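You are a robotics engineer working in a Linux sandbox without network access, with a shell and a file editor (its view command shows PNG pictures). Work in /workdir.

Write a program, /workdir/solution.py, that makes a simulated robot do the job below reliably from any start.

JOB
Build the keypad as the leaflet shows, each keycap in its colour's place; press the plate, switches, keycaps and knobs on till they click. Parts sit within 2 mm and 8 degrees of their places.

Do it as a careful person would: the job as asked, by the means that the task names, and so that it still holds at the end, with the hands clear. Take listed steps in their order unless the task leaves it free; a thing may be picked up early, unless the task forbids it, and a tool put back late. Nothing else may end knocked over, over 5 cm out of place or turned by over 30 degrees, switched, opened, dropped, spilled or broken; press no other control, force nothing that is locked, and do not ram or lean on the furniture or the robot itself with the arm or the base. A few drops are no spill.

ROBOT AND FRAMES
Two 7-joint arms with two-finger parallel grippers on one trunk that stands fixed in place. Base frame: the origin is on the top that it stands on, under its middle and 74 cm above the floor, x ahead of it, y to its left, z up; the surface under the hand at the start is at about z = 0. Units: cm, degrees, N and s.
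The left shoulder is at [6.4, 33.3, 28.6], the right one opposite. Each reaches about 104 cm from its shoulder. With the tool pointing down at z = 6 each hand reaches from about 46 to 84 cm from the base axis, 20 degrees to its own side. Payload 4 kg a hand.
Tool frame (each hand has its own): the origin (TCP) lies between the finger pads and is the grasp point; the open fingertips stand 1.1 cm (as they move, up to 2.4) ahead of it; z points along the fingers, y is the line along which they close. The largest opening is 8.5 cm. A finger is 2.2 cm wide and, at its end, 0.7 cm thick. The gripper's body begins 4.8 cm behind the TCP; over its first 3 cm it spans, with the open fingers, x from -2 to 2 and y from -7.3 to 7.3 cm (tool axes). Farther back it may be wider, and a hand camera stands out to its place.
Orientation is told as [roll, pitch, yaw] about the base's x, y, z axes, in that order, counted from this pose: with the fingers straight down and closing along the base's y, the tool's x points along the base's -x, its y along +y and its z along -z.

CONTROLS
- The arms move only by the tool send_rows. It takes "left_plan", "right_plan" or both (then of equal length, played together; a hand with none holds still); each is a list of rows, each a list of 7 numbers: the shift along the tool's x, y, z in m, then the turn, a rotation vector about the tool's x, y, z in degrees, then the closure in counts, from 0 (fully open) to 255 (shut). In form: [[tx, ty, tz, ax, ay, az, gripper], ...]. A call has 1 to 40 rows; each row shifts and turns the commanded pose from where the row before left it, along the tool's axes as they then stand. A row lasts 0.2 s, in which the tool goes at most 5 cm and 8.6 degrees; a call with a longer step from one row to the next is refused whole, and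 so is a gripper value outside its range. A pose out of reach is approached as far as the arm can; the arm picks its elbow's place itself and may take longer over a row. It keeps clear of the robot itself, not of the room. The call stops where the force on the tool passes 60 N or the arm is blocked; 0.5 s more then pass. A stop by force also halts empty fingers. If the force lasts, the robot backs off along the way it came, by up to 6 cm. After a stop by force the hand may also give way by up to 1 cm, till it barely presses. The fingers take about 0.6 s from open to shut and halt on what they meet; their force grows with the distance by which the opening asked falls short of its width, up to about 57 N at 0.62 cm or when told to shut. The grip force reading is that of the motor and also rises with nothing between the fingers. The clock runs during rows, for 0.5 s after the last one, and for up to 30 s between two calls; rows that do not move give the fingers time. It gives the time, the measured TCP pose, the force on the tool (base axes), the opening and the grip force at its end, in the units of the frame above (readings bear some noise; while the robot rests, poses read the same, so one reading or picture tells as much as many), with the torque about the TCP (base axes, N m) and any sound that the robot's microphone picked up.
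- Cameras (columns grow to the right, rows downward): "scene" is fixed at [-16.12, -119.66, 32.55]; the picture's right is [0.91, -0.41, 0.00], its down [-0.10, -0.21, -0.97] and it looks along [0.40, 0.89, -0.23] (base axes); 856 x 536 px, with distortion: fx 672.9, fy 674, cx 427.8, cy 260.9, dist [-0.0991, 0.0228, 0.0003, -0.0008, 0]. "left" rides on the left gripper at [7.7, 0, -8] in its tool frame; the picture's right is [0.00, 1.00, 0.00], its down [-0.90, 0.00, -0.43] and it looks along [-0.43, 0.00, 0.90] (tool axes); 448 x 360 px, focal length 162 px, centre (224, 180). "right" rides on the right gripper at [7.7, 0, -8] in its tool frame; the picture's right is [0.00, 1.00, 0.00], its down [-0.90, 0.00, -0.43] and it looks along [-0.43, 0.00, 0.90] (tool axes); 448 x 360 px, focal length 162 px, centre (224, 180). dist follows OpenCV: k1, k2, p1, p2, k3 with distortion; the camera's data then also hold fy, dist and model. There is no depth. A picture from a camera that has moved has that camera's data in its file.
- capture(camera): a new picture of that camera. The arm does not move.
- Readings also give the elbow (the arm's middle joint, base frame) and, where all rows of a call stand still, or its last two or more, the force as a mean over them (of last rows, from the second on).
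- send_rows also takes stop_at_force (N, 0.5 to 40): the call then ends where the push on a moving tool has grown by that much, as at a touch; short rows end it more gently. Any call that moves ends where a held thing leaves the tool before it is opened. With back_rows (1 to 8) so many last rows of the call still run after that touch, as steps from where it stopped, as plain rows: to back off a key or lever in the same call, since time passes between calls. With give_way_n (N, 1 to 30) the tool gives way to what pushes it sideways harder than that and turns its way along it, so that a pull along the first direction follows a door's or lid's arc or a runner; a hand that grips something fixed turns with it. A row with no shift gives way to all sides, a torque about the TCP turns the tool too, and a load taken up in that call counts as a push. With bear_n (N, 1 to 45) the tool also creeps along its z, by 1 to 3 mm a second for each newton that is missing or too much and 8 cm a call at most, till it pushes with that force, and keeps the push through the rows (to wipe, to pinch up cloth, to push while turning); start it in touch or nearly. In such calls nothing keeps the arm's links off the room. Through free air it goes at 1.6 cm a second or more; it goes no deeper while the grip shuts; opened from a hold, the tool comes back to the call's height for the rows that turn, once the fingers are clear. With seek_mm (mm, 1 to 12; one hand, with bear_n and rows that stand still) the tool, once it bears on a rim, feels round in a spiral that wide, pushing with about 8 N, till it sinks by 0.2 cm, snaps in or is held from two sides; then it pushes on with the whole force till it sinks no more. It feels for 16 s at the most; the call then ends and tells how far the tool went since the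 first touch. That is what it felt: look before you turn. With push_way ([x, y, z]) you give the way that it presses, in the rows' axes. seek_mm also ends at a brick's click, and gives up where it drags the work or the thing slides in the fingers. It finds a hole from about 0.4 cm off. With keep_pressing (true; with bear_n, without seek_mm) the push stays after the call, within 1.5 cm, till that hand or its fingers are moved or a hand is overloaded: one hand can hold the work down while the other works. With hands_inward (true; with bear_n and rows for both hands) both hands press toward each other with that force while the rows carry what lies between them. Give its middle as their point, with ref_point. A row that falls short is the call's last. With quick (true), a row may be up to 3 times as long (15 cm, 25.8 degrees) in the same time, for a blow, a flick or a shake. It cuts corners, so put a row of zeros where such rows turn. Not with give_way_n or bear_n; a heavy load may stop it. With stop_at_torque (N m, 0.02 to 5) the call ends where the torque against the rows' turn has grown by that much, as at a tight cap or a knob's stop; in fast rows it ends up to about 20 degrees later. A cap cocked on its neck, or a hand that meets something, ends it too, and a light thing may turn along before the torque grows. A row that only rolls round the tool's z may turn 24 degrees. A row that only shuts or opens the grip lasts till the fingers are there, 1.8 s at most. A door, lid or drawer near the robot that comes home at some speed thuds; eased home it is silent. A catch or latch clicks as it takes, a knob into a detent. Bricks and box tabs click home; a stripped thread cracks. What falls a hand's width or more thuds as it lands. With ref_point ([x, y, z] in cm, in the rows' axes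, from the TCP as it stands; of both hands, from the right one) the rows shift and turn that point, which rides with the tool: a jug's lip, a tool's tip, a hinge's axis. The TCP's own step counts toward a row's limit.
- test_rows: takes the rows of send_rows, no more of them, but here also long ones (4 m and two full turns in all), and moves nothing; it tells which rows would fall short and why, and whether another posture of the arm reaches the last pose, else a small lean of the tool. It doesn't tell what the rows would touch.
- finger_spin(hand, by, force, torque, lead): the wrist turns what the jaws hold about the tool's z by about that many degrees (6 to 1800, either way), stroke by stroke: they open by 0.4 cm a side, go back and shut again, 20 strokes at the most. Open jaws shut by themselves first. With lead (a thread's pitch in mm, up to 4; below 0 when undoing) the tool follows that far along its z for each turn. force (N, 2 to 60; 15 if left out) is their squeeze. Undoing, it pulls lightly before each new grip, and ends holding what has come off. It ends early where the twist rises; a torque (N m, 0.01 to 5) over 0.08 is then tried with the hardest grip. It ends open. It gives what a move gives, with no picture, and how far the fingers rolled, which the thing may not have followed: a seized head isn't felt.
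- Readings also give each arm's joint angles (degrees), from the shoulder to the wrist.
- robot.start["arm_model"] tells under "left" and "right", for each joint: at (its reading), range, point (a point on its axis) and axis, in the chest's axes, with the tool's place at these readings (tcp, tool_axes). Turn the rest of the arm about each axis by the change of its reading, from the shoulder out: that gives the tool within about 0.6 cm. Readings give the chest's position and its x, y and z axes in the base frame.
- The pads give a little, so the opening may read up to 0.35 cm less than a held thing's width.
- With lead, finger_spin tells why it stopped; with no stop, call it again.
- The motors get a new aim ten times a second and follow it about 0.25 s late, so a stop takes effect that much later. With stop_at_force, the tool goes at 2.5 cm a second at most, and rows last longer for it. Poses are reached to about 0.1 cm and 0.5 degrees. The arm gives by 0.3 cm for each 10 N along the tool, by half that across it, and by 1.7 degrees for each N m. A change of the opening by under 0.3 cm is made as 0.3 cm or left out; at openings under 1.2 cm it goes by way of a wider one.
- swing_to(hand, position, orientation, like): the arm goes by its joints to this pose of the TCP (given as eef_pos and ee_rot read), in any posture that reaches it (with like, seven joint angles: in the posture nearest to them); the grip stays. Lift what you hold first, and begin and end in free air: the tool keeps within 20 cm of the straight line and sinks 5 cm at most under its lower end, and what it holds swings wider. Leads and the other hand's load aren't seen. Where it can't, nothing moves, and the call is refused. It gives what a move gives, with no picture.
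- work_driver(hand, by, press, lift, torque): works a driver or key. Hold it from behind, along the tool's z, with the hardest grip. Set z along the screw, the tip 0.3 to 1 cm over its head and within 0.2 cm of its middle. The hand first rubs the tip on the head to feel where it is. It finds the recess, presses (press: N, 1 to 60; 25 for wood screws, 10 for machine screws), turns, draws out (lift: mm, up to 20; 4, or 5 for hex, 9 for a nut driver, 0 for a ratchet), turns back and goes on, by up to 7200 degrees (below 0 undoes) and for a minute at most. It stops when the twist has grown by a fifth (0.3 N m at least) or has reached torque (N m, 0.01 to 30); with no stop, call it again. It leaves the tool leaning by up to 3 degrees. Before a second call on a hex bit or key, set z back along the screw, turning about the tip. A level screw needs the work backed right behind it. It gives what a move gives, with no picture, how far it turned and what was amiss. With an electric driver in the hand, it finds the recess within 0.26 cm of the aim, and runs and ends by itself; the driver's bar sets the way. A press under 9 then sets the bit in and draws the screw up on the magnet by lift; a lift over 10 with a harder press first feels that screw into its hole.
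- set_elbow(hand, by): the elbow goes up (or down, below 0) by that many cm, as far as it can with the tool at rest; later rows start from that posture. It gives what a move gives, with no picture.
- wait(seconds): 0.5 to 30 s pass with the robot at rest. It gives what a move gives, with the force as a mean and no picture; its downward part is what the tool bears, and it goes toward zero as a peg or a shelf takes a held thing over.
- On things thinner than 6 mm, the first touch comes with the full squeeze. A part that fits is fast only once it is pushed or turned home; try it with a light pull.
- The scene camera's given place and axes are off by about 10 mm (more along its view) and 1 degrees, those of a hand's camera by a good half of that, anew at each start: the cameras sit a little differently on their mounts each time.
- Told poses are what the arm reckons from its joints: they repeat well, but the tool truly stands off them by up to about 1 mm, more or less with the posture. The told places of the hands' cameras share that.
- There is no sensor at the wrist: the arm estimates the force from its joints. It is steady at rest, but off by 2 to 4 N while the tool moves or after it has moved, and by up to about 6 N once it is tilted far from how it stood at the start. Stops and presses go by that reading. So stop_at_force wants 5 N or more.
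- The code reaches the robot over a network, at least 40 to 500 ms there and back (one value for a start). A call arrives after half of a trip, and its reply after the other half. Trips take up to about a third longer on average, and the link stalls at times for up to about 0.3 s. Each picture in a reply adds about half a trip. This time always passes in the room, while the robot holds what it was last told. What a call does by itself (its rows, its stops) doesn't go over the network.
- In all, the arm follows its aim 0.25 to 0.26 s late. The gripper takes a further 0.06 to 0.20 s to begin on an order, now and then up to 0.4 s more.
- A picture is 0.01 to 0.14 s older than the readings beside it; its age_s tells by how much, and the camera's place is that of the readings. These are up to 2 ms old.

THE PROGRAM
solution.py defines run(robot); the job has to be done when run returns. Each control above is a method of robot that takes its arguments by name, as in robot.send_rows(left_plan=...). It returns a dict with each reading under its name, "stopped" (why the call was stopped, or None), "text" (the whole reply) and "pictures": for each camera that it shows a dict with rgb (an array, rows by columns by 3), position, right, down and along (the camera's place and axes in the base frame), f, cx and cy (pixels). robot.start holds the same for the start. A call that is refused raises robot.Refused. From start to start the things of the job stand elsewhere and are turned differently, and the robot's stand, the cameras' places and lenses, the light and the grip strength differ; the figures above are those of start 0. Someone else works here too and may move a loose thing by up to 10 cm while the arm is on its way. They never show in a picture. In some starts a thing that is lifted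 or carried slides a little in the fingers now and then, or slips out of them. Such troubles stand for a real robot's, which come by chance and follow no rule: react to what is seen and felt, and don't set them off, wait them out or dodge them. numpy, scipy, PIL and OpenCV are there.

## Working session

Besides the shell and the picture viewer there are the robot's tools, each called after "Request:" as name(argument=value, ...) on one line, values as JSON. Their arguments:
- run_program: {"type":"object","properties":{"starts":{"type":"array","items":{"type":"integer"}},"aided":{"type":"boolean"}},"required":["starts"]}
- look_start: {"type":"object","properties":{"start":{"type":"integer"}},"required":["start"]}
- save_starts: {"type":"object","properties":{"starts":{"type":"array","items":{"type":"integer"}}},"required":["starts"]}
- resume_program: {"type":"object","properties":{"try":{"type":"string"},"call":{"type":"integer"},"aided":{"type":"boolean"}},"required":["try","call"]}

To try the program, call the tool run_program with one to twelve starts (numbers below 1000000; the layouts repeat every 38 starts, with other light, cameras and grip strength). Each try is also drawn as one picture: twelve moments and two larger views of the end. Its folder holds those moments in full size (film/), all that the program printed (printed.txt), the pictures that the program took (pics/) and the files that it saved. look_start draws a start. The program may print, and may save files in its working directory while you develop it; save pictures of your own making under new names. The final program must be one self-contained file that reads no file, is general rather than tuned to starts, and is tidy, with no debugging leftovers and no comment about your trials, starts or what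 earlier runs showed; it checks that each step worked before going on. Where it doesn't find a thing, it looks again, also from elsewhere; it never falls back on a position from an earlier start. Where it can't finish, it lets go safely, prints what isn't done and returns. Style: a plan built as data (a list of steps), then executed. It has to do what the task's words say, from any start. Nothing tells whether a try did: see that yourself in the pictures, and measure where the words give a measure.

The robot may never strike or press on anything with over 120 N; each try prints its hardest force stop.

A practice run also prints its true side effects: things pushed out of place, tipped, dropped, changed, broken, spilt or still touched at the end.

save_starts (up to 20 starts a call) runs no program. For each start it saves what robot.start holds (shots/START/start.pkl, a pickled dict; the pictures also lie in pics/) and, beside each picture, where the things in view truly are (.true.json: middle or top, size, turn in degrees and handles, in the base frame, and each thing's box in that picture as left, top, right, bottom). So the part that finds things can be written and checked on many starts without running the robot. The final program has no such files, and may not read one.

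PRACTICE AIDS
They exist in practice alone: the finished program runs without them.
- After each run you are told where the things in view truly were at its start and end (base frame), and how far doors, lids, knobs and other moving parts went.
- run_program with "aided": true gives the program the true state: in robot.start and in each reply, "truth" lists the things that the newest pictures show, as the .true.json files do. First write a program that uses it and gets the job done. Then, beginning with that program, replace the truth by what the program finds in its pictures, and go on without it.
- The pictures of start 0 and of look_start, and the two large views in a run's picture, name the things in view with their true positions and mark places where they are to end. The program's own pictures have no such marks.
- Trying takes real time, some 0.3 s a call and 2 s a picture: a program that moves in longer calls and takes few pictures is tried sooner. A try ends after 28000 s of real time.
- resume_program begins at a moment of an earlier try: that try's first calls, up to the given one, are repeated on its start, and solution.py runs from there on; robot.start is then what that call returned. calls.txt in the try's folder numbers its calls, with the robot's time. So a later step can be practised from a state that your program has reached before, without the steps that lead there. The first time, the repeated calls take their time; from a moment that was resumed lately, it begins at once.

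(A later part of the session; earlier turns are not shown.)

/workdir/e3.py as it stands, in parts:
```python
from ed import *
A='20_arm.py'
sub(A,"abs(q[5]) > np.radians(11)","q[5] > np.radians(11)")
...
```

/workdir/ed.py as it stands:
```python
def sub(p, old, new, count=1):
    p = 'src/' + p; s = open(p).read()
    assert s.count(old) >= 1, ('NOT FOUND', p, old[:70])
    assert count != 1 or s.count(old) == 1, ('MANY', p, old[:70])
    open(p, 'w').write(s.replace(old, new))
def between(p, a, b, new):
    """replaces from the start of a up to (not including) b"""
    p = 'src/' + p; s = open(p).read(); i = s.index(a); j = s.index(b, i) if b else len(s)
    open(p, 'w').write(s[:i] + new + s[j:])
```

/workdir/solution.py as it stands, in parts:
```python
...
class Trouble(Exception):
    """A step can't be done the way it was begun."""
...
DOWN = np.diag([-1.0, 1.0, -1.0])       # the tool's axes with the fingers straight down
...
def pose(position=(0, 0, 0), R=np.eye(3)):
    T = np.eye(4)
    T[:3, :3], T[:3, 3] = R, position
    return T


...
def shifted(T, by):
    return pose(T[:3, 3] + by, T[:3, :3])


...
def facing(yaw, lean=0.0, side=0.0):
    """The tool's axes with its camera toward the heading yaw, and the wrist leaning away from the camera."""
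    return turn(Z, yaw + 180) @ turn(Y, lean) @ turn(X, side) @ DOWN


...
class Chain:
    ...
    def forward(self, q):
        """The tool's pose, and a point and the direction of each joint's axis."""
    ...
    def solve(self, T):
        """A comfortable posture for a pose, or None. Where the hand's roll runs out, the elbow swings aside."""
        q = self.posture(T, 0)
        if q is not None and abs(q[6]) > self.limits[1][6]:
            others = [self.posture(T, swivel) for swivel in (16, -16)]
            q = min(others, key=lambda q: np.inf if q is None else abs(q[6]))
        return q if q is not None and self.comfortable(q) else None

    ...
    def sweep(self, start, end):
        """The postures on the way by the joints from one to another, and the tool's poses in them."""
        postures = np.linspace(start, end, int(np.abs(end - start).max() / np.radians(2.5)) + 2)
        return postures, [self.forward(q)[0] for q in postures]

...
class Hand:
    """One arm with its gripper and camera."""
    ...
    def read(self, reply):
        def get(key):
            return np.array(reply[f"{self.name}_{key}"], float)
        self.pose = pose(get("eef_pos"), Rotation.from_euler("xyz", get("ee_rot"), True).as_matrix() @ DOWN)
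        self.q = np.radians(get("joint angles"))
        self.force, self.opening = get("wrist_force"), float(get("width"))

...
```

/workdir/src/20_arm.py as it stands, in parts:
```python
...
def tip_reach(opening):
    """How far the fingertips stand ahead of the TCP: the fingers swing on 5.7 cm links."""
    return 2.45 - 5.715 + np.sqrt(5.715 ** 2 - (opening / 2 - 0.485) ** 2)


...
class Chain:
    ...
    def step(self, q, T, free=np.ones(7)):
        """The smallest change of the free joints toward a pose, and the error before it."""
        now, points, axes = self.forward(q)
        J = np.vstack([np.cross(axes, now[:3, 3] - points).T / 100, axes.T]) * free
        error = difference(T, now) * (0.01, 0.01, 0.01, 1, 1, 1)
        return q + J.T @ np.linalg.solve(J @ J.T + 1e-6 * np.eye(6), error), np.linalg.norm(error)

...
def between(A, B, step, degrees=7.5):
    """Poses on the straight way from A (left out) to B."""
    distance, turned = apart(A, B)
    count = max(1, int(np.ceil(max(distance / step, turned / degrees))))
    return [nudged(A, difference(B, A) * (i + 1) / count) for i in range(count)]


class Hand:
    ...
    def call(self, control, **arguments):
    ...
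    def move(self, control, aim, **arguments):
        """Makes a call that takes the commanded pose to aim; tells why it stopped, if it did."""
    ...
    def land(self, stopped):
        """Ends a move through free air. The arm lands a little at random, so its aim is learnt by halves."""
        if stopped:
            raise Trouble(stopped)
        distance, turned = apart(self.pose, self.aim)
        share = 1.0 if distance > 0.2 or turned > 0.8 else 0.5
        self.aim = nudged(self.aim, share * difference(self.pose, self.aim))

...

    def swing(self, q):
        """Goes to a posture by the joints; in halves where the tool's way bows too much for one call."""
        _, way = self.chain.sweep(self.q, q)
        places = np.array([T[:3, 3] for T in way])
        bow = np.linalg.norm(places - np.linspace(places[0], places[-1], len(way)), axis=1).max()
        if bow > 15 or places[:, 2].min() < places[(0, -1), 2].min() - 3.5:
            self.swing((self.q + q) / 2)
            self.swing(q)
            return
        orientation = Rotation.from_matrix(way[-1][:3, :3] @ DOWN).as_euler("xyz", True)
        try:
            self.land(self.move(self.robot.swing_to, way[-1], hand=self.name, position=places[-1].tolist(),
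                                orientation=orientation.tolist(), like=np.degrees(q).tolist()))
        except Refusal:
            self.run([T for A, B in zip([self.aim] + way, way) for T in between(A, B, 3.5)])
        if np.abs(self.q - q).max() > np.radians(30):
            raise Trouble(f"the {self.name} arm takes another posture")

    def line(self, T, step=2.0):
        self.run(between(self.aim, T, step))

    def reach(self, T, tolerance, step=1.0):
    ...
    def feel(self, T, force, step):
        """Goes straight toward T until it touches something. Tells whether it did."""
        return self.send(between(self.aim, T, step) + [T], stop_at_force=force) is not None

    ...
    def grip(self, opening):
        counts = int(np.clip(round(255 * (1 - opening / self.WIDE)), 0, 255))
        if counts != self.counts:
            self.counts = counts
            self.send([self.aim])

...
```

Request:
run_program(starts=[2,3,5,6,8,11,13,16], aided=true)

```text
start 2: the program ran to its end; ended at 1568 s after 707 calls; force stops 0; side effects: none; picture: runs/023_start2/film.png
truly, at the start (base frame, cm): keypad circuit board middle [31.3, -30.4, 3.5], turned -90.0 degrees; switch plate middle [31.3, -55.6, 2.5], turned -90.0 degrees; key switch middle [18.3, -9.4, 0.7], turned -78.0 degrees; key switch middle [17.8, -15.2, 1.9], turned -129.0 degrees; key switch middle [23.0, -17.1, 1.8], turned 164.0 degrees; key switch middle [34.6, -14.5, 1.9], turned -144.0 degrees; key switch middle [38.0, -21.2, 0.8], turned 19.0 degrees; key switch middle [15.1, -31.8, 0.7], turned 124.0 degrees; square keycap middle [28.2, -40.1, 1.6], turned 89.0 degrees; square keycap middle [28.0, -65.6, 1.6], turned -175.0 degrees; square keycap middle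 [31.9, -77.5, 0.6], turned 91.0 degrees; square keycap middle [16.7, -47.4, 1.6], turned 122.0 degrees; square keycap middle [27.1, -57.8, 1.6], turned 159.0 degrees; square keycap middle [16.4, -68.9, 1.6], turned -109.0 degrees; encoder knob middle [25.3, -11.5, 1.9], turned 34.0 degrees; encoder knob middle [15.0, -53.0, 1.0], turned 91.0 degrees
truly, at the end (base frame, cm): keypad circuit board middle [21.7, -43.1, 3.5], turned -90.0 degrees; switch plate middle [21.7, -43.1, 2.6], turned -90.0 degrees; key switch middle [21.7, -44.1, 3.0], turned 90.0 degrees; key switch middle [21.7, -39.9, 3.0], turned -90.0 degrees; key switch middle [21.7, -42.0, 3.0], turned -90.0 degrees; key switch middle [21.7, -37.8, 3.0], turned -180.0 degrees; key switch middle [21.7, -46.2, 3.0], turned -90.0 degrees; square keycap middle [28.2, -40.1, 1.6], turned 89.0 degrees; square keycap middle [28.0, -65.6, 1.6], turned -175.0 degrees; square keycap middle [31.9, -77.5, 0.6], turned 91.0 degrees; square keycap middle [16.7, -47.4, 1.6], turned 122.0 degrees; square keycap middle [27.1, -57.8, 1.6], turned 159.0 degrees; square keycap middle [16.4, -68.9, 1.6], turned -109.0 degrees; encoder knob middle [25.3, -11.5, 1.9], turned 34.0 degrees; encoder knob middle [15.0, -53.0, 1.0], turned 91.0 degrees; address label middle [19.8, -85.5, 7.5], turned -90.0 degrees
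switch at -3.2: the left arm takes another posture
solution.py:1087: RuntimeWarning: divide by zero encountered in scalar divide
  step *= min(1.4, 0.15 / np.linalg.norm(step[:6]))
switch at -5.2: the switch isn't to be found
switch at -5.2: the switch isn't to be found
switch at -5.2: the switch isn't to be found
switch at -5.2: the switch isn't to be found
switch at -5.2: the switch isn't to be found
switch at -5.2: the switch isn't to be found
switch at -5.2: the switch isn't to be found
switch at -5.2: the switch isn't to be found
switch at -5.2: the switch isn't to be found
switch at -5.2: the switch isn't to be found
switch at -5.2: the switch isn't to be found
switch at -5.2: the switch isn't to be found
the switch at -5.2 can't be fitted
not done: switch at -5.2, green keycap at +5.2, yellow keycap at +3.2, red keycap at +1.1, blue keycap at -1.1, purple keycap at -3.2, orange keycap at -5.2, knob at +8.2, knob at -8.2
calls 705 shots 188 sim 1568 cpu 192 real 1644

start 3: the program ran to its end; ended at 1627 s after 677 calls; force stops 0; side effects: none; picture: runs/023_start3/film.png
truly, at the start (base frame, cm): keypad circuit board middle [31.3, -30.4, 3.5], turned -90.0 degrees; switch plate middle [31.3, -55.6, 2.5], turned -90.0 degrees; key switch middle [16.6, -26.5, 1.9], turned -96.0 degrees; key switch middle [16.7, -8.1, 0.9], turned 81.0 degrees; key switch middle [37.6, -10.8, 0.7], turned -140.0 degrees; key switch middle [23.0, -9.6, 0.9], turned 158.0 degrees; key switch middle [26.2, -29.0, 1.9], turned -18.0 degrees; key switch middle [17.3, -44.6, 1.9], turned 4.0 degrees; square keycap middle [13.2, -56.0, 0.6], turned -67.0 degrees; square keycap middle [17.0, -48.3, 1.6], turned 111.0 degrees; square keycap middle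 [23.6, -76.9, 0.6], turned 165.0 degrees; square keycap middle [17.2, -76.0, 1.0], turned 69.0 degrees; square keycap middle [27.3, -45.0, 1.6], turned 171.0 degrees; square keycap middle [28.6, -40.5, 1.6], turned -85.0 degrees; encoder knob middle [20.8, -24.2, 1.9], turned 59.0 degrees; encoder knob middle [20.6, -63.5, 1.9], turned 153.0 degrees
truly, at the end (base frame, cm): keypad circuit board middle [21.8, -43.1, 3.5], turned -90.0 degrees; switch plate middle [21.8, -43.0, 2.6], turned -90.0 degrees; key switch middle [21.8, -42.0, 3.0], turned 0.0 degrees; key switch middle [21.8, -37.8, 3.0], turned 90.0 degrees; key switch middle [21.8, -46.2, 3.0], turned 0.0 degrees; key switch middle [21.8, -39.9, 3.0], turned 0.0 degrees; key switch middle [21.8, -44.1, 3.0], turned -180.0 degrees; key switch middle [17.1, -44.6, 1.9], turned 6.0 degrees; square keycap middle [13.2, -56.0, 0.6], turned -67.0 degrees; square keycap middle [17.0, -48.3, 1.6], turned 111.0 degrees; square keycap middle [23.6, -76.9, 0.6], turned 165.0 degrees; square keycap middle [17.2, -76.0, 1.0], turned 70.0 degrees; square keycap middle [27.3, -45.0, 1.6], turned 171.0 degrees; square keycap middle [28.6, -40.5, 1.6], turned -85.0 degrees; encoder knob middle [20.8, -24.2, 1.9], turned 59.0 degrees; encoder knob middle [20.6, -63.5, 1.9], turned 153.0 degrees
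switch at -3.2: the right arm takes another posture
switch at -3.2: the fingers meet something by the switch
switch at -5.2: the fingers meet something by the switch
switch at -5.2: the fingers meet something by the switch
switch at -5.2: the right arm takes another posture
switch at -5.2: the fingers meet something by the switch
switch at -5.2: the fingers meet something by the switch
switch at -5.2: the right arm takes another posture
switch at -5.2: the fingers meet something by the switch
switch at -5.2: the fingers meet something by the switch
switch at -5.2: the right arm takes another posture
switch at -5.2: the fingers meet something by the switch
switch at -5.2: the fingers meet something by the switch
switch at -5.2: the right arm takes another posture
the switch at -5.2 can't be fitted
not done: switch at -5.2, green keycap at +5.2, yellow keycap at +3.2, red keycap at +1.1, blue keycap at -1.1, purple keycap at -3.2, orange keycap at -5.2, knob at +8.2, knob at -8.2
calls 667 shots 107 sim 1627 cpu 148 real 1731

start 5: the program ran to its end; ended at 1817 s after 849 calls; force stops 0; side effects: none; picture: runs/023_start5/film.png
truly, at the start (base frame, cm): keypad circuit board middle [31.3, -30.4, 3.5], turned -90.0 degrees; switch plate middle [31.3, -55.6, 2.5], turned -90.0 degrees; key switch middle [37.4, -15.0, 0.7], turned -90.0 degrees; key switch middle [28.7, -15.4, 1.9], turned 61.0 degrees; key switch middle [26.3, -22.0, 1.9], turned 72.0 degrees; key switch middle [28.4, -9.3, 0.9], turned -113.0 degrees; key switch middle [26.9, -42.0, 1.9], turned 94.0 degrees; key switch middle [10.2, -25.3, 0.8], turned -166.0 degrees; square keycap middle [16.8, -68.3, 1.6], turned -60.0 degrees; square keycap middle [27.1, -77.0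, 0.6], turned 147.0 degrees; square keycap middle [18.6, -74.7, 1.6], turned 64.0 degrees; square keycap middle [25.2, -69.8, 1.6], turned -91.0 degrees; square keycap middle [27.2, -54.4, 1.6], turned 71.0 degrees; square keycap middle [27.1, -33.9, 1.6], turned 151.0 degrees; encoder knob middle [14.7, -40.4, 1.2], turned -122.0 degrees; encoder knob middle [33.0, -76.3, 0.9], turned 74.0 degrees
truly, at the end (base frame, cm): keypad circuit board middle [21.7, -43.1, 3.5], turned -90.0 degrees; switch plate middle [21.7, -43.1, 2.6], turned -90.0 degrees; key switch middle [21.7, -46.3, 3.0], turned -180.0 degrees; key switch middle [21.7, -40.0, 3.0], turned 90.0 degrees; key switch middle [21.7, -42.1, 3.0], turned 180.0 degrees; key switch middle [21.7, -37.9, 3.0], turned 90.0 degrees; key switch middle [21.7, -44.2, 3.0], turned 90.0 degrees; key switch middle [21.7, -48.4, 3.0], turned -90.0 degrees; square keycap middle [21.7, -37.9, 4.1], turned 1.0 degrees; square keycap middle [21.7, -40.0, 4.1], turned 1.0 degrees; square keycap middle [21.7, -42.1, 4.1], turned -180.0 degrees; square keycap middle [21.7, -44.2, 4.1], turned 1.0 degrees; square keycap middle [21.7, -46.3, 4.1], turned 90.0 degrees; square keycap middle [21.7, -48.4, 4.1], turned 91.0 degrees; encoder knob middle [21.7, -34.9, 4.4], turned 27.0 degrees; encoder knob middle [21.7, -51.3, 4.4], turned -86.0 degrees
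switch at -5.2: the switch isn't where it should be
switch at -5.2: the right arm takes another posture
switch at -5.2: the right arm takes another posture
red keycap at +1.1: the right arm takes another posture
blue keycap at -1.1: the right arm takes another posture
knob at +8.2: the right arm takes another posture
the keypad is built
calls 842 shots 142 sim 1817 cpu 201 real 2106

start 6: the program ran to its end; ended at 1748 s after 785 calls; force stops 0; side effects: none; picture: runs/023_start6/film.png
truly, at the start (base frame, cm): keypad circuit board middle [31.3, -30.4, 3.5], turned -90.0 degrees; switch plate middle [31.3, -55.6, 2.5], turned -90.0 degrees; key switch middle [26.5, -8.6, 0.9], turned -33.0 degrees; key switch middle [22.5, -26.6, 1.9], turned -148.0 degrees; key switch middle [37.4, -18.0, 0.7], turned -41.0 degrees; key switch middle [19.0, -16.7, 2.5], turned 11.0 degrees; key switch middle [29.8, -11.3, 1.9], turned -173.0 degrees; key switch middle [14.0, -35.6, 0.7], turned -170.0 degrees; square keycap middle [30.3, -38.8, 1.6], turned 133.0 degrees; square keycap middle [33.0, -76.9, 0.6], turned 85.0 degrees; square keycap middle [26.8, -44.7, 1.6], turned 65.0 degrees; square keycap middle [25.5, -62.9, 1.6], turned -19.0 degrees; square keycap middle [14.8, -68.4, 1.0], turned -127.0 degrees; square keycap middle [31.9, -73.0, 1.6], turned 75.0 degrees; encoder knob middle [24.0, -13.1, 1.9], turned -157.0 degrees; encoder knob middle [28.5, -77.0, 0.9], turned 82.0 degrees
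truly, at the end (base frame, cm): keypad circuit board middle [21.7, -43.1, 3.5], turned -90.0 degrees; switch plate middle [21.7, -43.1, 2.6], turned -90.0 degrees; key switch middle [21.7, -37.8, 3.0], turned -180.0 degrees; key switch middle [21.7, -44.1, 3.0], turned -90.0 degrees; key switch middle [21.7, -46.2, 3.0], turned -90.0 degrees; key switch middle [21.7, -42.0, 3.0], turned 0.0 degrees; key switch middle [21.7, -39.9, 3.0], turned 90.0 degrees; key switch middle [21.7, -48.3, 3.0], turned -90.0 degrees; square keycap middle [21.7, -37.8, 4.1], turned -180.0 degrees; square keycap middle [21.7, -39.9, 4.1], turned -88.0 degrees; square keycap middle [21.7, -42.0, 4.1], turned 88.0 degrees; square keycap middle [21.7, -44.1, 4.1], turned 0.0 degrees; square keycap middle [21.7, -46.2, 4.1], turned 90.0 degrees; square keycap middle [21.7, -48.3, 4.1], turned 90.0 degrees; encoder knob middle [21.7, -34.9, 4.4], turned -166.0 degrees; encoder knob middle [21.7, -51.3, 4.4], turned 76.0 degrees
switch at +1.1: the left hand finds no free way
purple keycap at -3.2: the right arm takes another posture
knob at -8.2: the knob isn't where it should be
the keypad is built
calls 784 shots 144 sim 1748 cpu 155 real 2016

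start 8: the program ran to its end; ended at 1589 s after 664 calls; force stops 0; side effects: none; picture: runs/023_start8/film.png
truly, at the start (base frame, cm): keypad circuit board middle [31.3, -30.4, 3.5], turned -90.0 degrees; switch plate middle [31.3, -55.6, 2.5], turned -90.0 degrees; key switch middle [36.1, -20.2, 0.8], turned -2.0 degrees; key switch middle [22.5, -22.3, 1.9], turned -105.0 degrees; key switch middle [13.8, -43.7, 0.7], turned 110.0 degrees; key switch middle [18.2, -8.3, 0.8], turned 83.0 degrees; key switch middle [13.2, -22.1, 0.7], turned -68.0 degrees; key switch middle [13.9, -50.1, 0.7], turned -157.0 degrees; square keycap middle [27.8, -74.5, 1.6], turned -71.0 degrees; square keycap middle [28.5, -38.7, 1.6], turned -26.0 degrees; square keycap middle [24.1, -76.3, 0.9], turned -167.0 degrees; square keycap middle [35.9, -74.2, 1.0], turned 93.0 degrees; square keycap middle [34.6, -77.9, 0.6], turned 7.0 degrees; square keycap middle [24.7, -64.3, 1.6], turned 88.0 degrees; encoder knob middle [31.9, -9.6, 0.9], turned -11.0 degrees; encoder knob middle [17.8, -67.9, 1.9], turned 138.0 degrees
truly, at the end (base frame, cm): keypad circuit board middle [21.7, -43.0, 3.5], turned -90.0 degrees; switch plate middle [21.7, -43.0, 2.6], turned -90.0 degrees; key switch middle [36.1, -20.2, 0.8], turned -2.0 degrees; key switch middle [21.7, -39.9, 3.0], turned 0.0 degrees; key switch middle [21.7, -44.1, 3.0], turned 0.0 degrees; key switch middle [21.7, -37.8, 3.0], turned -90.0 degrees; key switch middle [21.7, -42.0, 3.0], turned -90.0 degrees; key switch middle [21.7, -46.2, 3.0], turned 180.0 degrees; square keycap middle [27.8, -74.5, 1.6], turned -71.0 degrees; square keycap middle [28.5, -38.7, 1.6], turned -26.0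 degrees; square keycap middle [24.1, -76.3, 0.9], turned -167.0 degrees; square keycap middle [35.9, -74.2, 1.0], turned 92.0 degrees; square keycap middle [34.6, -77.9, 0.6], turned 7.0 degrees; square keycap middle [24.7, -64.3, 1.6], turned 88.0 degrees; encoder knob middle [31.9, -9.6, 0.9], turned -11.0 degrees; encoder knob middle [17.8, -67.9, 1.9], turned 138.0 degrees
switch at -1.1: the left arm takes another posture
switch at -3.2: the right arm takes another posture
switch at -3.2: the right arm takes another posture
switch at -3.2: the right arm takes another posture
switch at -5.2: no hand gets at the switch
switch at -5.2: no hand gets at the switch
switch at -5.2: no hand gets at the switch
switch at -5.2: no hand gets at the switch
switch at -5.2: no hand gets at the switch
switch at -5.2: no hand gets at the switch
switch at -5.2: no hand gets at the switch
switch at -5.2: no hand gets at the switch
switch at -5.2: no hand gets at the switch
switch at -5.2: no hand gets at the switch
switch at -5.2: no hand gets at the switch
switch at -5.2: no hand gets at the switch
the switch at -5.2 can't be fitted
not done: switch at -5.2, green keycap at +5.2, yellow keycap at +3.2, red keycap at +1.1, blue keycap at -1.1, purple keycap at -3.2, orange keycap at -5.2, knob at +8.2, knob at -8.2
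calls 656 shots 136 sim 1589 cpu 315 real 1828

start 11: the program ran to its end; ended at 2462 s after 1099 calls; force stops 0; side effects: none; picture: runs/023_start11/film.png
truly, at the start (base frame, cm): keypad circuit board middle [31.3, -30.4, 3.5], turned -90.0 degrees; switch plate middle [31.3, -55.6, 2.5], turned -90.0 degrees; key switch middle [21.9, -12.6, 1.9], turned 70.0 degrees; key switch middle [20.4, -24.0, 1.9], turned -132.0 degrees; key switch middle [17.5, -8.8, 0.9], turned 52.0 degrees; key switch middle [33.6, -9.8, 0.8], turned -100.0 degrees; key switch middle [14.8, -23.1, 0.9], turned 1.0 degrees; key switch middle [13.1, -41.9, 0.7], turned 98.0 degrees; square keycap middle [14.7, -76.6, 0.6], turned -133.0 degrees; square keycap middle [16.5, -68.3, 1.6], turned 35.0 degrees; square keycap middle [22.6, -76.3, 0.6], turned 57.0 degrees; square keycap middle [28.2, -49.7, 1.6], turned 92.0 degrees; square keycap middle [34.7, -74.5, 1.6], turned -43.0 degrees; square keycap middle [27.0, -76.2, 0.6], turned 70.0 degrees; encoder knob middle [27.5, -12.2, 1.9], turned 49.0 degrees; encoder knob middle [28.0, -72.3, 1.9], turned -147.0 degrees
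truly, at the end (base frame, cm): keypad circuit board middle [21.7, -43.0, 3.5], turned -90.0 degrees; switch plate middle [21.7, -43.0, 2.6], turned -90.0 degrees; key switch middle [21.7, -48.3, 3.0], turned 0.0 degrees; key switch middle [21.7, -44.1, 3.0], turned -180.0 degrees; key switch middle [21.7, -39.9, 3.0], turned 0.0 degrees; key switch middle [21.7, -42.0, 3.0], turned 90.0 degrees; key switch middle [21.7, -46.2, 3.0], turned 0.0 degrees; square keycap middle [21.7, -37.8, 4.1], turned 91.0 degrees; square keycap middle [21.7, -39.9, 4.1], turned 91.0 degrees; square keycap middle [21.7, -42.0, 4.1], turned -89.0 degrees; square keycap middle [28.2, -49.2, 1.6], turned 89.0 degrees; square keycap middle [34.7, -74.5, 1.6], turned -43.0 degrees; square keycap middle [27.0, -76.2, 0.6], turned 70.0 degrees; encoder knob middle [27.5, -12.2, 1.9], turned 49.0 degrees; encoder knob middle [28.0, -72.3, 1.9], turned -147.0 degrees; address label middle [19.8, -85.5, 7.5], turned -90.0 degrees
switch at +1.1: the left arm falls short
switch at +1.1: the left arm falls short
switch at -3.2: the right arm takes another posture
switch at -3.2: the left arm takes another posture
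yellow keycap at +3.2: the right arm takes another posture
red keycap at +1.1: the right arm takes another posture
blue keycap at -1.1: the right arm takes another posture
blue keycap at -1.1: the right arm takes another posture
blue keycap at -1.1: the right arm takes another posture
blue keycap at -1.1: the right arm takes another posture
blue keycap at -1.1: the right arm takes another posture
blue keycap at -1.1: the right arm takes another posture
blue keycap at -1.1: the right arm takes another posture
blue keycap at -1.1: the right arm takes another posture
blue keycap at -1.1: the right arm takes another posture
blue keycap at -1.1: the right arm takes another posture
blue keycap at -1.1: the right arm takes another posture
blue keycap at -1.1: the right arm takes another posture
the blue keycap at -1.1 can't be fitted
not done: blue keycap at -1.1, purple keycap at -3.2, orange keycap at -5.2, knob at +8.2, knob at -8.2
calls 1077 shots 158 sim 2462 cpu 213 real 2697

start 13: the program ran to its end; ended at 1853 s after 805 calls; force stops 0; side effects: none; picture: runs/023_start13/film.png
truly, at the start (base frame, cm): keypad circuit board middle [31.3, -30.4, 3.5], turned -90.0 degrees; switch plate middle [31.3, -55.6, 2.5], turned -90.0 degrees; key switch middle [18.1, -8.1, 0.9], turned -30.0 degrees; key switch middle [16.9, -37.6, 1.9], turned 98.0 degrees; key switch middle [17.1, -29.2, 1.9], turned 76.0 degrees; key switch middle [26.6, -39.9, 1.9], turned 162.0 degrees; key switch middle [14.6, -28.0, 0.7], turned -134.0 degrees; key switch middle [14.8, -44.3, 0.9], turned 92.0 degrees; square keycap middle [16.3, -54.7, 1.6], turned -68.0 degrees; square keycap middle [30.7, -68.9, 1.6], turned -33.0 degrees; square keycap middle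 [32.0, -76.3, 0.6], turned 137.0 degrees; square keycap middle [27.3, -73.0, 1.6], turned 89.0 degrees; square keycap middle [32.2, -43.2, 1.6], turned 50.0 degrees; square keycap middle [37.4, -69.2, 0.6], turned -96.0 degrees; encoder knob middle [28.7, -8.8, 1.0], turned -176.0 degrees; encoder knob middle [15.6, -75.6, 0.9], turned 105.0 degrees
truly, at the end (base frame, cm): keypad circuit board middle [21.8, -43.0, 3.5], turned -90.0 degrees; switch plate middle [21.8, -43.1, 2.6], turned -90.0 degrees; key switch middle [21.8, -37.8, 3.0], turned 180.0 degrees; key switch middle [16.9, -38.3, 1.8], turned 100.0 degrees; key switch middle [21.8, -39.9, 3.0], turned 180.0 degrees; key switch middle [21.8, -46.2, 3.0], turned 90.0 degrees; key switch middle [21.8, -42.0, 3.0], turned 90.0 degrees; key switch middle [21.8, -44.1, 3.0], turned 0.0 degrees; square keycap middle [16.3, -54.7, 1.6], turned -68.0 degrees; square keycap middle [30.7, -68.9, 1.6], turned -33.0 degrees; square keycap middle [32.0, -76.3, 0.6], turned 137.0 degrees; square keycap middle [27.3, -73.0, 1.6], turned 89.0 degrees; square keycap middle [32.2, -43.2, 1.6], turned 50.0 degrees; square keycap middle [37.4, -69.2, 0.6], turned -96.0 degrees; encoder knob middle [28.7, -8.8, 1.0], turned -176.0 degrees; encoder knob middle [15.6, -75.6, 0.9], turned 105.0 degrees
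switch at +1.1: the right arm takes another posture
switch at +1.1: the fingers meet something by the switch
switch at +1.1: it slips out of the fingers
switch at -1.1: the right arm takes another posture
switch at -1.1: the right arm takes another posture
switch at -5.2: the right arm takes another posture
switch at -5.2: the fingers meet something by the switch
switch at -5.2: the right arm takes another posture
switch at -5.2: the fingers meet something by the switch
switch at -5.2: the fingers meet something by the switch
switch at -5.2: the fingers meet something by the switch
switch at -5.2: the fingers meet something by the switch
switch at -5.2: the fingers meet something by the switch
switch at -5.2: the fingers meet something by the switch
switch at -5.2: the fingers meet something by the switch
switch at -5.2: the fingers meet something by the switch
switch at -5.2: the fingers meet something by the switch
the switch at -5.2 can't be fitted
not done: switch at -5.2, green keycap at +5.2, yellow keycap at +3.2, red keycap at +1.1, blue keycap at -1.1, purple keycap at -3.2, orange keycap at -5.2, knob at +8.2, knob at -8.2
calls 794 shots 133 sim 1852 cpu 194 real 1980

start 16: the program ran to its end; ended at 2533 s after 1087 calls; force stops 0; side effects: none; picture: runs/023_start16/film.png
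truly, at the start (base frame, cm): keypad circuit board middle [31.3, -30.4, 3.5], turned -90.0 degrees; switch plate middle [31.3, -55.6, 2.5], turned -90.0 degrees; key switch middle [25.1, -11.9, 1.9], turned -79.0 degrees; key switch middle [14.1, -36.5, 0.8], turned 166.0 degrees; key switch middle [28.9, -14.5, 1.9], turned -140.0 degrees; key switch middle [19.6, -7.7, 0.7], turned -23.0 degrees; key switch middle [26.5, -34.6, 1.9], turned -91.0 degrees; key switch middle [15.1, -15.8, 0.9], turned 177.0 degrees; square keycap middle [32.7, -78.1, 0.6], turned 107.0 degrees; square keycap middle [27.8, -57.2, 1.6], turned -171.0 degrees; square keycap middle [23.7, -73.0, 1.6], turned -33.0 degrees; square keycap middle [13.3, -58.7, 0.6], turned -100.0 degrees; square keycap middle [18.1, -65.3, 1.6], turned -107.0 degrees; square keycap middle [27.2, -76.9, 0.6], turned 9.0 degrees; encoder knob middle [33.4, -12.2, 1.9], turned 16.0 degrees; encoder knob middle [14.8, -72.1, 1.0], turned -91.0 degrees
truly, at the end (base frame, cm): keypad circuit board middle [21.7, -43.1, 3.5], turned -90.0 degrees; switch plate middle [21.7, -43.1, 2.6], turned -90.0 degrees; key switch middle [21.6, -37.9, 3.0], turned -180.0 degrees; key switch middle [21.7, -46.3, 3.0], turned 90.0 degrees; key switch middle [21.7, -40.0, 3.0], turned 0.0 degrees; key switch middle [21.7, -48.4, 3.0], turned -90.0 degrees; key switch middle [21.7, -44.2, 3.0], turned -90.0 degrees; key switch middle [21.7, -42.1, 3.0], turned -90.0 degrees; square keycap middle [21.6, -37.9, 4.1], turned 1.0 degrees; square keycap middle [21.7, -40.0, 4.1], turned -90.0 degrees; square keycap middle [21.7, -42.1, 4.1], turned 90.0 degrees; square keycap middle [21.7, -44.2, 4.1], turned 0.0 degrees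; square keycap middle [21.7, -46.3, 4.1], turned -90.0 degrees; square keycap middle [21.7, -48.4, 4.1], turned -180.0 degrees; encoder knob middle [21.6, -34.9, 4.4], turned 43.0 degrees; encoder knob middle [21.7, -51.3, 4.4], turned -165.0 degrees
switch at -3.2: the left arm takes another posture
switch at -3.2: the left arm takes another posture
switch at -5.2: the right arm takes another posture
green keycap at +5.2: the right arm takes another posture
green keycap at +5.2: the right arm takes another posture
green keycap at +5.2: the right arm takes another posture
blue keycap at -1.1: the right arm takes another posture
purple keycap at -3.2: the right arm takes another posture
orange keycap at -5.2: the keycap isn't where it should be
the keypad is built
calls 1077 shots 162 sim 2533 cpu 230 real 2731
```

```bash
cd /workdir && grep -h "REFUSED" runs/023_*/log.txt | sed 's/^ *[0-9]* *[0-9.]* *//' | cut -c1-200 | sed 's/[0-9.-]\+/N/g' | sort | uniq -c | sort -rn | head; grep -c "REFUSED" runs/023_*/log.txt; grep -h "POSTURE OFF" runs/023_*/log.txt | wc -l;  grep -h "POSTURE OFF" runs/023_*/log.txt | sed 's/  */ /g' | head -12; n=$(grep "another posture" runs/023_start11/log.txt | tail -3 | head -1| awk '{print $1}'); ./lg 023_start11 $((n-16)) $((n+6)) 220
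```

```text
     71 ! REFUSED swing_to it found no way there; nothing moved
runs/023_start11/log.txt:22
runs/023_start13/log.txt:11
runs/023_start16/log.txt:10
runs/023_start2/log.txt:2
runs/023_start3/log.txt:10
runs/023_start5/log.txt:7
runs/023_start6/log.txt:1
runs/023_start8/log.txt:8
18
 12 40.9 swing = POSTURE OFF [-15. 1. -15. -1. 1. 0. -1.] 
 803 1711.1 swing = POSTURE OFF [14. 0. 19. 1. -9. -1. 11.] 
 857 1858.2 swing = POSTURE OFF [ 15. 0. 20. 1. -10. -1. 12.] 
 12 42.4 swing = POSTURE OFF [-12. 0. -12. -0. 0. -0. -0.] 
 227 538.9 swing = POSTURE OFF [11. 2. 13. 0. -4. 0. 7.] 
 493 1168.0 swing = POSTURE OFF [ 10. 1. 24. 1. -21. 2. 11.] 
 12 44.0 swing = POSTURE OFF [-15. 1. -16. -1. 1. 0. -1.] 
 468 1105.2 swing = POSTURE OFF [ 8. 2. 11. 0. -2. 7. 5.] 
 429 935.4 swing = POSTURE OFF [-16. 1. -17. -0. 1. 0. -1.] 
 12 40.9 swing = POSTURE OFF [-18. 0. -18. -0. 0. -0. -0.] 
 299 650.8 swing = POSTURE OFF [10. 1. 13. 0. -4. -0. 7.] 
 12 41.3 swing = POSTURE OFF [-15. 0. -15. -0. 0. -0. -0.] 
 998 2221.8 inspect = True right [28.22 -49.3 1.55] t0 y-1 err [0.02 0. -0.06] t0 y90.0 
 998 2221.8 take right open 2.9 [28.55 -49.3 3.79] y179 l20 s0 -> [21.73 -44.41 6.32] y90 l20 s0 SEAT
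1001 2228.7 measure = [28.22 -49.29 1.55] t0 y-180 err [0.01 0.01 -0.06] t0 y90.0 | moved [-0. 0.01 -0. -0.2 0.42 0.66] | gains [4.4 2.6] 
1003 2232.2 feel = False off [-0.04 0.01 -0.01] F [0.6 -0.5 1.4] w 2.88 
1005 2235.1 take = opening 1.80 
1006 2236.5 ! REFUSED swing_to it found no way there; nothing moved
1010 2263.7 TROUBLE in swing the right arm takes another posture 
1010 2263.7 recover 
1012 2265.6 lay_down [28.22 -49.3 1.55]
1012 2265.6 ! REFUSED swing_to it found no way there; nothing moved
```

```bash
cd /workdir && for s in 2 3 5 6 8 11 13 16; do awk -v s=$s '/ take (left|right)/{t=$0} /inspect inspect/{t=$0} / take = /{h="HELD"} /let_go/{h=""} /REFUSED/{if(n++<3){x=t; gsub(/ +/," ",x); print s,$1,h,substr(x,1,125)}}' runs/023_start$s/log.txt; done
```

```text
2 333 HELD  323 686.9 take left open 2.6 [ 28.32 -27.01 3.68] y36 l-7 s1 -> [ 30.46 -29.17 3.42] y-90 l60 s0 release 40 rest 31
2 360 HELD  350 764.5 take left open 2.6 [ 28.46 -26.84 3.86] y-142 l25 s-1 -> [ 27.46 -26.14 3.7 ] y90 l-40 s-0 release 40 rest 31
3 290 HELD  278 559.1 take right open 2.6 [ 17.38 -44.65 4.23] y-177 l25 s0 -> [ 21.61 -46.36 5.29] y90 l25 s0 SEAT
3 296 HELD  278 559.1 take right open 2.6 [ 17.38 -44.65 4.23] y-177 l25 s0 -> [ 21.61 -46.36 5.29] y90 l25 s0 SEAT
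3 454 HELD  446 969.7 take right open 2.6 [ 17.35 -44.65 4.23] y-177 l25 s0 -> [ 21.77 -48.5 5.29] y90 l25 s0 SEAT
5 412 HELD  402 780.9 take right open 2.6 [ 31.73 -31.57 4.04] y-106 l4 s-1 -> [ 21.8 -48.85 5.23] y90 l35 s0 SEAT
5 440 HELD  430 857.2 take right open 2.6 [ 31.77 -31.45 4.07] y-105 l6 s-1 -> [ 21.8 -48.85 5.23] y90 l35 s0 SEAT
5 565 HELD  555 1142.1 take right open 2.9 [ 18.77 -74.35 3.81] y-116 l25 s0 -> [ 21.72 -42.4 6.34] y90 l25 s0 SEAT
6 629 HELD  619 1392.8 take right open 2.9 [ 14.13 -68.65 3.14] y142 l1 s15 -> [ 21.7 -46.58 6.27] y90 l20 s0 SEAT
8 318 HELD  308 665.9 take left open 2.6 [ 31.02 -43.17 3.4 ] y-92 l60 s-1 -> [ 30.5 -29.58 3.73] y90 l-5 s-0 release 40 rest 31
8 324 HELD  308 665.9 take left open 2.6 [ 31.02 -43.17 3.4 ] y-92 l60 s-1 -> [ 30.5 -29.58 3.73] y90 l-5 s-0 release 40 rest 31
8 427 HELD  417 942.5 take right open 2.6 [ 13.82 -49.94 3.13] y112 l17 s1 -> [ 30.52 -56.91 3.7 ] y90 l60 s0 release 75 rest 75
11 342 HELD  329 644.1 take right open 2.6 [ 13.97 -41.82 2.77] y-172 l37 s1 -> [ 18.46 -58.01 4. ] y90 l14 s0 release 136 rest 136
11 348 HELD  329 644.1 take right open 2.6 [ 13.97 -41.82 2.77] y-172 l37 s1 -> [ 18.46 -58.01 4. ] y90 l14 s0 release 136 rest 136
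11 396 HELD  384 820.7 take left open 2.6 [ 18.53 -57.05 3.57] y-88 l50 s1 -> [ 30.46 -41.88 3.78] y90 l-15 s-0 release 40 rest 31
13 218 HELD  207 445.0 take right open 2.6 [ 17.44 -37.58 4.24] y-172 l30 s0 -> [ 21.89 -42.42 5.29] y90 l30 s0 SEAT
13 224 HELD  207 445.0 take right open 2.6 [ 17.44 -37.58 4.24] y-172 l30 s0 -> [ 21.89 -42.42 5.29] y90 l30 s0 SEAT
13 266 HELD  256 612.9 take right open 2.6 [ 15.29 -44.28 3.24] y-179 l30 s0 -> [ 21.89 -42.42 5.29] y90 l30 s0 SEAT
16 303 HELD  293 644.6 take left open 2.6 [ 28.11 -13.3 3.59] y90 l-1 s0 -> [ 28.03 -13.35 3.65] y-90 l44 s0 release 31 rest 31
16 331 HELD  321 718.9 take left open 2.6 [ 28.19 -12.49 3.86] y90 l-21 s-1 -> [ 27.53 -25.82 3.43] y-90 l54 s0 release 31 rest 31
16 459 HELD  447 1017.9 take right open 2.6 [ 27.45 -28.66 3.73] y92 l50 s2 -> [ 21.68 -48.38 5.27] y90 l20 s0 SEAT
```

```bash
cd /workdir && sed -n 215,221p runs/023_start13/calls.txt; cat > src/x8.py <<'E'

def run(robot):
    np.set_printoptions(precision=1, suppress=True, linewidth=200)
    h = Hand(robot, 'right', None); h.counts = 216; q0 = h.q.copy(); print(np.degrees(q0), h.pose[:3, 3])
    def swing(q, note):
        T = h.chain.forward(q)[0]; a = h.q; P = np.array([w[:3, 3] for w in h.chain.sweep(a, q)[1]])
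        try: r = robot.swing_to(hand=h.name, position=T[:3, 3].tolist(), orientation=Rotation.from_matrix(T[:3, :3] @ DOWN).as_euler('xyz', True).tolist(), like=np.degrees(q).tolist())
        except robot.Refused as e: print(note, 'REFUSED', np.degrees(q - a), T[:3, 3]); return False
        h.read(r); h.aim = T; print(note, 'ok', np.degrees(q - a), 'off', np.degrees(h.q - q).round(), r['t']); return True
    goal = h.chain.solve(pose((26.4, -42.4, 8.5), facing(90, 30))); print(np.degrees(goal))
    for share in (1, 0.85, 0.7, 0.6, 0.5, 0.4, 0.3, 0.2, 0.1):
        if swing(q0 + (goal - q0) * share, 'share %s' % share): break
    swing(goal, 'rest')
    swing(q0, 'back')
    for z in (8.5, 14, 22):
        a, b = (h.chain.solve(pose((30, -42.4, z), facing(yaw, 10))) for yaw in (120, 210))
        for k in (0.33, 0.66, 1): swing(h.q + (a - h.q) * k, 'to') if k == 1 else None
        swing(b, 'roll at %s' % z)
E
cat src/[0-9][0-9]_*.py src/x8.py > solution.py
```

```text
215 479.7 s send_rows
216 480.9 s send_rows
217 482.3 s send_rows
218 483.7 s send_rows
219 492.5 s send_rows
220 501.1 s send_rows
221 509.8 s send_rows
```

Request:
resume_program(try="023_start13", call=218)

```text
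start 13: the program ran to its end; ended at 531 s after 15 calls; force stops 0; side effects: pad switch1 is still touched; picture: runs/024_start13/film.png
truly, at the start (base frame, cm): keypad circuit board middle [31.3, -30.4, 3.5], turned -90.0 degrees; switch plate middle [31.3, -55.6, 2.5], turned -90.0 degrees; key switch middle [18.1, -8.1, 0.9], turned -30.0 degrees; key switch middle [16.9, -37.6, 1.9], turned 98.0 degrees; key switch middle [17.1, -29.2, 1.9], turned 76.0 degrees; key switch middle [26.6, -39.9, 1.9], turned 162.0 degrees; key switch middle [14.6, -28.0, 0.7], turned -134.0 degrees; key switch middle [14.8, -44.3, 0.9], turned 92.0 degrees; square keycap middle [16.3, -54.7, 1.6], turned -68.0 degrees; square keycap middle [30.7, -68.9, 1.6], turned -33.0 degrees; square keycap middle [32.0, -76.3, 0.6], turned 137.0 degrees; square keycap middle [27.3, -73.0, 1.6], turned 89.0 degrees; square keycap middle [32.2, -43.2, 1.6], turned 50.0 degrees; square keycap middle [37.4, -69.2, 0.6], turned -96.0 degrees; encoder knob middle [28.7, -8.8, 1.0], turned -176.0 degrees; encoder knob middle [15.6, -75.6, 0.9], turned 105.0 degrees
truly, at the end (base frame, cm): keypad circuit board middle [21.7, -43.1, 3.5], turned -90.0 degrees; switch plate middle [21.7, -43.1, 2.6], turned -90.0 degrees; key switch middle [21.7, -37.8, 3.0], turned -180.0 degrees; key switch middle [30.4, -42.2, 19.7], turned 120.0 degrees; key switch middle [21.7, -39.9, 3.0], turned -180.0 degrees; key switch middle [26.3, -31.9, 1.7], turned -124.0 degrees; key switch middle [14.6, -28.0, 0.7], turned -134.0 degrees; key switch middle [14.8, -44.3, 0.9], turned 92.0 degrees; square keycap middle [16.3, -54.7, 1.6], turned -68.0 degrees; square keycap middle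 [30.7, -68.9, 1.6], turned -33.0 degrees; square keycap middle [32.0, -76.3, 0.6], turned 137.0 degrees; square keycap middle [27.3, -73.0, 1.6], turned 89.0 degrees; square keycap middle [32.2, -43.2, 1.6], turned 50.0 degrees; square keycap middle [37.4, -69.2, 0.6], turned -96.0 degrees; encoder knob middle [28.7, -8.8, 1.0], turned -176.0 degrees; encoder knob middle [15.6, -75.6, 0.9], turned 105.0 degrees
[  15.    22.1   27.2  137.5   -0.4   51.4 -159.5] [ 17.4 -37.6  12. ]
[-50.9  30.5   0.  129.4 -25.5  47.1 162.8]
share 1 REFUSED [-65.9   8.4 -27.2  -8.1 -25.1  -4.3 322.3] [ 26.4 -42.4   8.5]
share 0.85 REFUSED [-56.    7.1 -23.1  -6.9 -21.3  -3.6 274. ] [ 24.8 -40.4   8.6]
share 0.7 REFUSED [-46.1   5.9 -19.   -5.7 -17.6  -3.  225.6] [ 23.2 -39.    8.9]
share 0.6 REFUSED [-39.5   5.  -16.3  -4.9 -15.1  -2.6 193.4] [ 22.2 -38.3   9.2]
share 0.5 REFUSED [-32.9   4.2 -13.6  -4.  -12.6  -2.1 161.2] [ 21.1 -37.8   9.5]
share 0.4 REFUSED [-26.3   3.4 -10.9  -3.2 -10.   -1.7 128.9] [ 20.2 -37.5   9.9]
share 0.3 ok [-19.8   2.5  -8.2  -2.4  -7.5  -1.3  96.7] off [-0. -0. -1.  0.  0. -0. -0.] 490.2
rest REFUSED [-45.8   6.  -18.4  -5.7 -17.9  -2.8 226. ] [ 26.4 -42.4   8.5]
back ok [ 20.1  -2.4   8.8   2.4   7.2   1.5 -96.3] off [ 1.  0.  2.  0. -1. -0.  1.] 496.0
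to REFUSED [-44.1   0.7 -28.8  -6.4  -8.3 -16.7 314.6] [ 30.  -42.4   8.5]
roll at 8.5 ok [-29.5   0.1 -28.8  -5.1  13.6 -18.2  10.9] off [-0.  0. -0. -0. -0.  0.  0.] 498.2
to REFUSED [-14.4  -7.7   0.1  -5.1 -19.7  13.5 300.8] [ 30.  -42.4  14. ]
roll at 14 ok [ 0.2 -8.5  0.1 -3.9 -2.7 12.   3.6] off [-1.  0. -1. -0.  0.  0. -0.] 499.8
to ok [-13.9  -8.3   0.7  -9.2 -15.6  18.3 294.9] off [ 4. -0.  5.  0. -0. -0.  1.] 515.4
roll at 22 ok [  10.4   -0.7   -4.6    0.8   14.    -1.1 -292.3] off [-4. -0. -4. -0.  0. -0. -0.] 530.8
```

```bash
cd /workdir; n=$(grep "meet something" runs/023_start3/log.txt | head -1| awk '{print $1}'); ./lg 023_start3 $((n-14)) $((n+1)) 190 | grep -v "REFUSED\|POSTURE"; for s in 3 13; do awk '/ take (left|right)/{t=$0} /feel =/{f=$0} /TROUBLE.*meet/{print t; print f}' runs/023_start$s/log.txt | sed 's/  */ /g; s/\[ /[/g' | cut -c1-110 | sed -n 3,12p; done
```

```text
 312 680.4 inspect = True right [17.12 -44.67 1.92] t0 y-176 err [0.02 0.03 0.02] t0 y3.0 (4s)
 312 680.4 take right open 2.6 [17.13 -44.8 4.22] y94 l20 s0 -> [21.61 -46.26 5.27] y90 l20 s0 SEAT
 317 690.6 measure = [17.12 -44.68 1.92] t1 y95 err [0.02 0.02 0.02] t0 y3.0 | moved [-0. -0.01 0. -0.21 -1.19 1.01] | gains [4.4 1.9] 
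 319 695.0 feel = True off [-0.03 -0.1 0.5 ] F [-2.7 -0.9 1.1] w 2.56 
 319 695.0 TROUBLE in take the fingers meet something by the switch 
 319 695.0 recover 
 410 858.7 take right open 2.6 [17.18 -45.43 4.14] y93 l40 s0 -> [21.77 -49.04 5.2 ] y90 l40 s0 SEAT
 417 887.2 feel = True off [0.01 -0.03 0.48] F [-3.6 -1.5 0.6] w 2.60 
 428 914.1 take right open 2.6 [17.14 -44.81 4.22] y93 l20 s0 -> [21.77 -48.4 5.27] y90 l20 s0 SEAT
 435 943.0 feel = True off [0.02 -0.05 0.6 ] F [-1.9 1.2 -0.1] w 2.52 
 476 1067.4 take right open 2.6 [17.17 -45.42 4.14] y94 l40 s0 -> [21.77 -49.04 5.2 ] y90 l40 s0 SEAT
 483 1080.8 feel = True off [-0.02 -0.03 0.53] F [-3.5 -0.7 -0.8] w 2.56 
 494 1107.6 take right open 2.6 [17.14 -44.78 4.22] y93 l20 s0 -> [21.77 -48.4 5.27] y90 l20 s0 SEAT
 501 1134.3 feel = True off [0. 0.05 0.6 ] F [-2.8 1.1 -1.8] w 2.52 
 542 1256.7 take right open 2.6 [17.18 -45.43 4.14] y94 l40 s0 -> [21.77 -49.04 5.2 ] y90 l40 s0 SEAT
 549 1270.9 feel = True off [0.06 -0.12 0.58] F [-0.9 0.1 -2.2] w 2.52 
 608 1443.6 take right open 2.6 [17.15 -38.38 4.17] y96 l35 s0 -> [21.79 -48.94 5.23] y90 l35 s0 SEAT
 615 1458.4 feel = True off [0.01 -0.02 0.52] F [0.5 -1.9 0.7] w 2.57 
 658 1592.8 take right open 2.6 [17.09 -39.22 3.78] y-81 l-31 s-0 -> [28.62 -45.73 4.11] y90 l0 s0 release 0 r
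 665 1615.0 feel = True off [0.07 -0.09 0.94] F [-0.3 -1.6 0.9] w 2.57 
 672 1622.9 take right open 2.6 [17.06 -39.22 3.78] y-80 l-31 s-0 -> [28.62 -45.73 4.11] y90 l0 s0 release 0 r
 679 1639.2 feel = True off [-0.08 0.07 0.66] F [-2.4 -1.3 2.2] w 2.51 
 686 1647.3 take right open 2.6 [17.1 -39.35 3.73] y101 l41 s1 -> [21.79 -48.26 5.18] y90 l10 s0 SEAT
 693 1670.0 feel = True off [-0.03 0.01 0.75] F [-1.8 -1.9 2.1] w 2.51 
 704 1685.8 take right open 2.6 [17.16 -39.33 3.72] y100 l41 s-0 -> [21.79 -48.26 5.18] y90 l10 s0 SEAT
 709 1696.5 feel = True off [-0.12 0.12 0.63] F [-1.4 -1.7 0. ] w 2.57 
```

```bash
cd /workdir && python3 - <<'E'
from ed import *
between('20_arm.py','    def swing(self, q):','    def line(self, T, step=2.0):','''    def swing(self, q):
        """Goes to a posture by the joints; in halves where that is too much for one call."""
        _, way = self.chain.sweep(self.q, q)
        places = np.array([T[:3, 3] for T in way])
        bow = np.linalg.norm(places - np.linspace(places[0], places[-1], len(way)), axis=1).max()
        if bow < 15 and places[:, 2].min() > places[(0, -1), 2].min() - 3.5:
            orientation = Rotation.from_matrix(way[-1][:3, :3] @ DOWN).as_euler("xyz", True)
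            with contextlib.suppress(Refusal):
                self.land(self.move(self.robot.swing_to, way[-1], hand=self.name, position=places[-1].tolist(),
                                    orientation=orientation.tolist(), like=np.degrees(q).tolist()))
                return
        if np.abs(q - self.q).max() < np.radians(40):
            self.line(way[-1], 3.0)
            return
        half = (self.q + q) / 2
        self.swing(half)
        if np.abs(self.q - half).max() > np.radians(30):
            raise Trouble(f"the {self.name} arm takes another posture")
        self.swing(q)

''')
sub('40_parts.py',"0.15 / np.linalg.norm(step[:6]))","0.15 / (np.linalg.norm(step[:6]) + 1e-9))")
E
cat > src/x8.py <<'E'

def run(robot):
    np.set_printoptions(precision=2, suppress=True, linewidth=200)
    h = Hand(robot, 'right', None); h.line(pose((33, -53, 30), h.aim[:3, :3]), 3); h.grip(2.6)
    t = tip_reach(h.opening); print(h.opening, t)
    for yaw in (0, 90):
        h.swing(h.chain.solve(pose((26, -75, 14), facing(yaw))))
        h.line(pose((26, -83, 9 + t), facing(yaw))); h.feel(pose((26, -83, 6 + t), facing(yaw)), 5, 0.15); top = h.pose[2, 3] - t; print('top', top)
        h.line(pose((26, -83, 9 + t), facing(yaw))); h.line(pose((26, -74, 9 + t), facing(yaw)))
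        y = -76
        for d in (0.25, 0.6, 1, 1.5, 2, 3, 4):
            h.line(pose((26, y + 0.6, top - d + t), facing(yaw))); hit = h.feel(pose((26, -80, top - d + t), facing(yaw)), 5, 0.12)
            y = h.pose[1, 3] + 0.5; print(yaw, d, hit, h.pose[:3, 3], h.force, h.opening); h.line(shifted(h.aim, Y * 1.0))
        h.line(pose((26, -75, 14), facing(yaw)))
E
cat src/[0-9][0-9]_*.py src/x8.py > solution.py; n=$(grep "search_all" runs/023_start2/log.txt | head -1| awk '{print $1}'); grep -m1 take_stock runs/023_start2/log.txt | cut -c1-400;  ./lg 023_start2 $((n-75)) $((n+62)) 150 | grep -v "REFUSED\|POSTURE\|bear\|sight_k\|heard\|feel\|opening" | tail -16
```

```text
  62  164.3   take_stock = ci[ 31 -30   0] pl[ 31 -56   0] green[ 28 -40   1] sw[ 23 -17  35] purple[ 27 -58   1] kn[ 25 -11   1] sw[ 35 -14   4] sw[ 15 -32 102] yellow[ 28 -66   2] red[ 32 -78 179] blue[ 17 -47   0] kn[ 15 -53  90] sw[ 18 -15  29] orange[ 16 -69   1] sw[ 18  -9 108] (33s)
 336 738.8 recover 
 338 740.9 lay_down [27.6 -27.57 1.75]
 350 764.5 inspect = True left [27.62 -27.56 1.77] t105 y128 err [0.03 -0.05 0.07] t107 y-143.0 
 350 764.5 take left open 2.6 [28.46 -26.84 3.86] y-142 l25 s-1 -> [27.46 -26.14 3.7 ] y90 l-40 s-0 release 40 rest 31
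 355 783.3 measure = [27.61 -27.54 1.77] t104 y37 err [0.01 -0.04 0.07] t107 y-143.0 | moved [-0.02 0.02 -0. 1.87 -0.12 -0.23] | gains [5.6 1.2] 
 359 789.7 lay_down [27.46 -27.57 1.81]
 375 837.1 inspect = True left [27.4 -27.25 1.8 ] t30 y-3 err [0. 0.14 0. ] t31 y-94.0 
 375 837.1 take left open 2.6 [27.32 -28.27 3.86] y-93 l-10 s-1 -> [21.69 -46.07 5.27] y-90 l20 s0 SEAT
 380 851.3 measure = [27.38 -27.32 1.8 ] t28 y-93 err [-0.02 0.08 -0. ] t31 y-94.0 | moved [-0.02 -0.06 -0. -1.6 0.6 -0.16] | gains [3.3 1.1] 
 386 859.9 measure = [26.23 -46.2 6.62] t5 y-90 err [0.03 0.1 0.02] t3 y-90.0 | moved [0.01 0.02 0.06 4.4 0.55 -0.07] | gains [2.8 1. ] 
 393 869.7 measure = [21.65 -46.14 3.26] t5 y-89 err [-0.05 0.06 0.06] t0 y-90.0 | moved [-0.07 0.01 0. 4.41 3.05 1.28] | gains [3. 2.2] 
 393 869.7 press_with_fingertips 
 400 880.7 fit =========== switch at -5.2
 400 880.7 search_all search all
 452 998.3 take_stock = green[28 -40 1] purple[27 -58 1] kn[25 -11 1] yellow[28 -66 2] red[32 -78 179] blue[17 -47 0] kn[15 -53 90] orange[16 -69 1] 
 452 998.3 search_all search all
```

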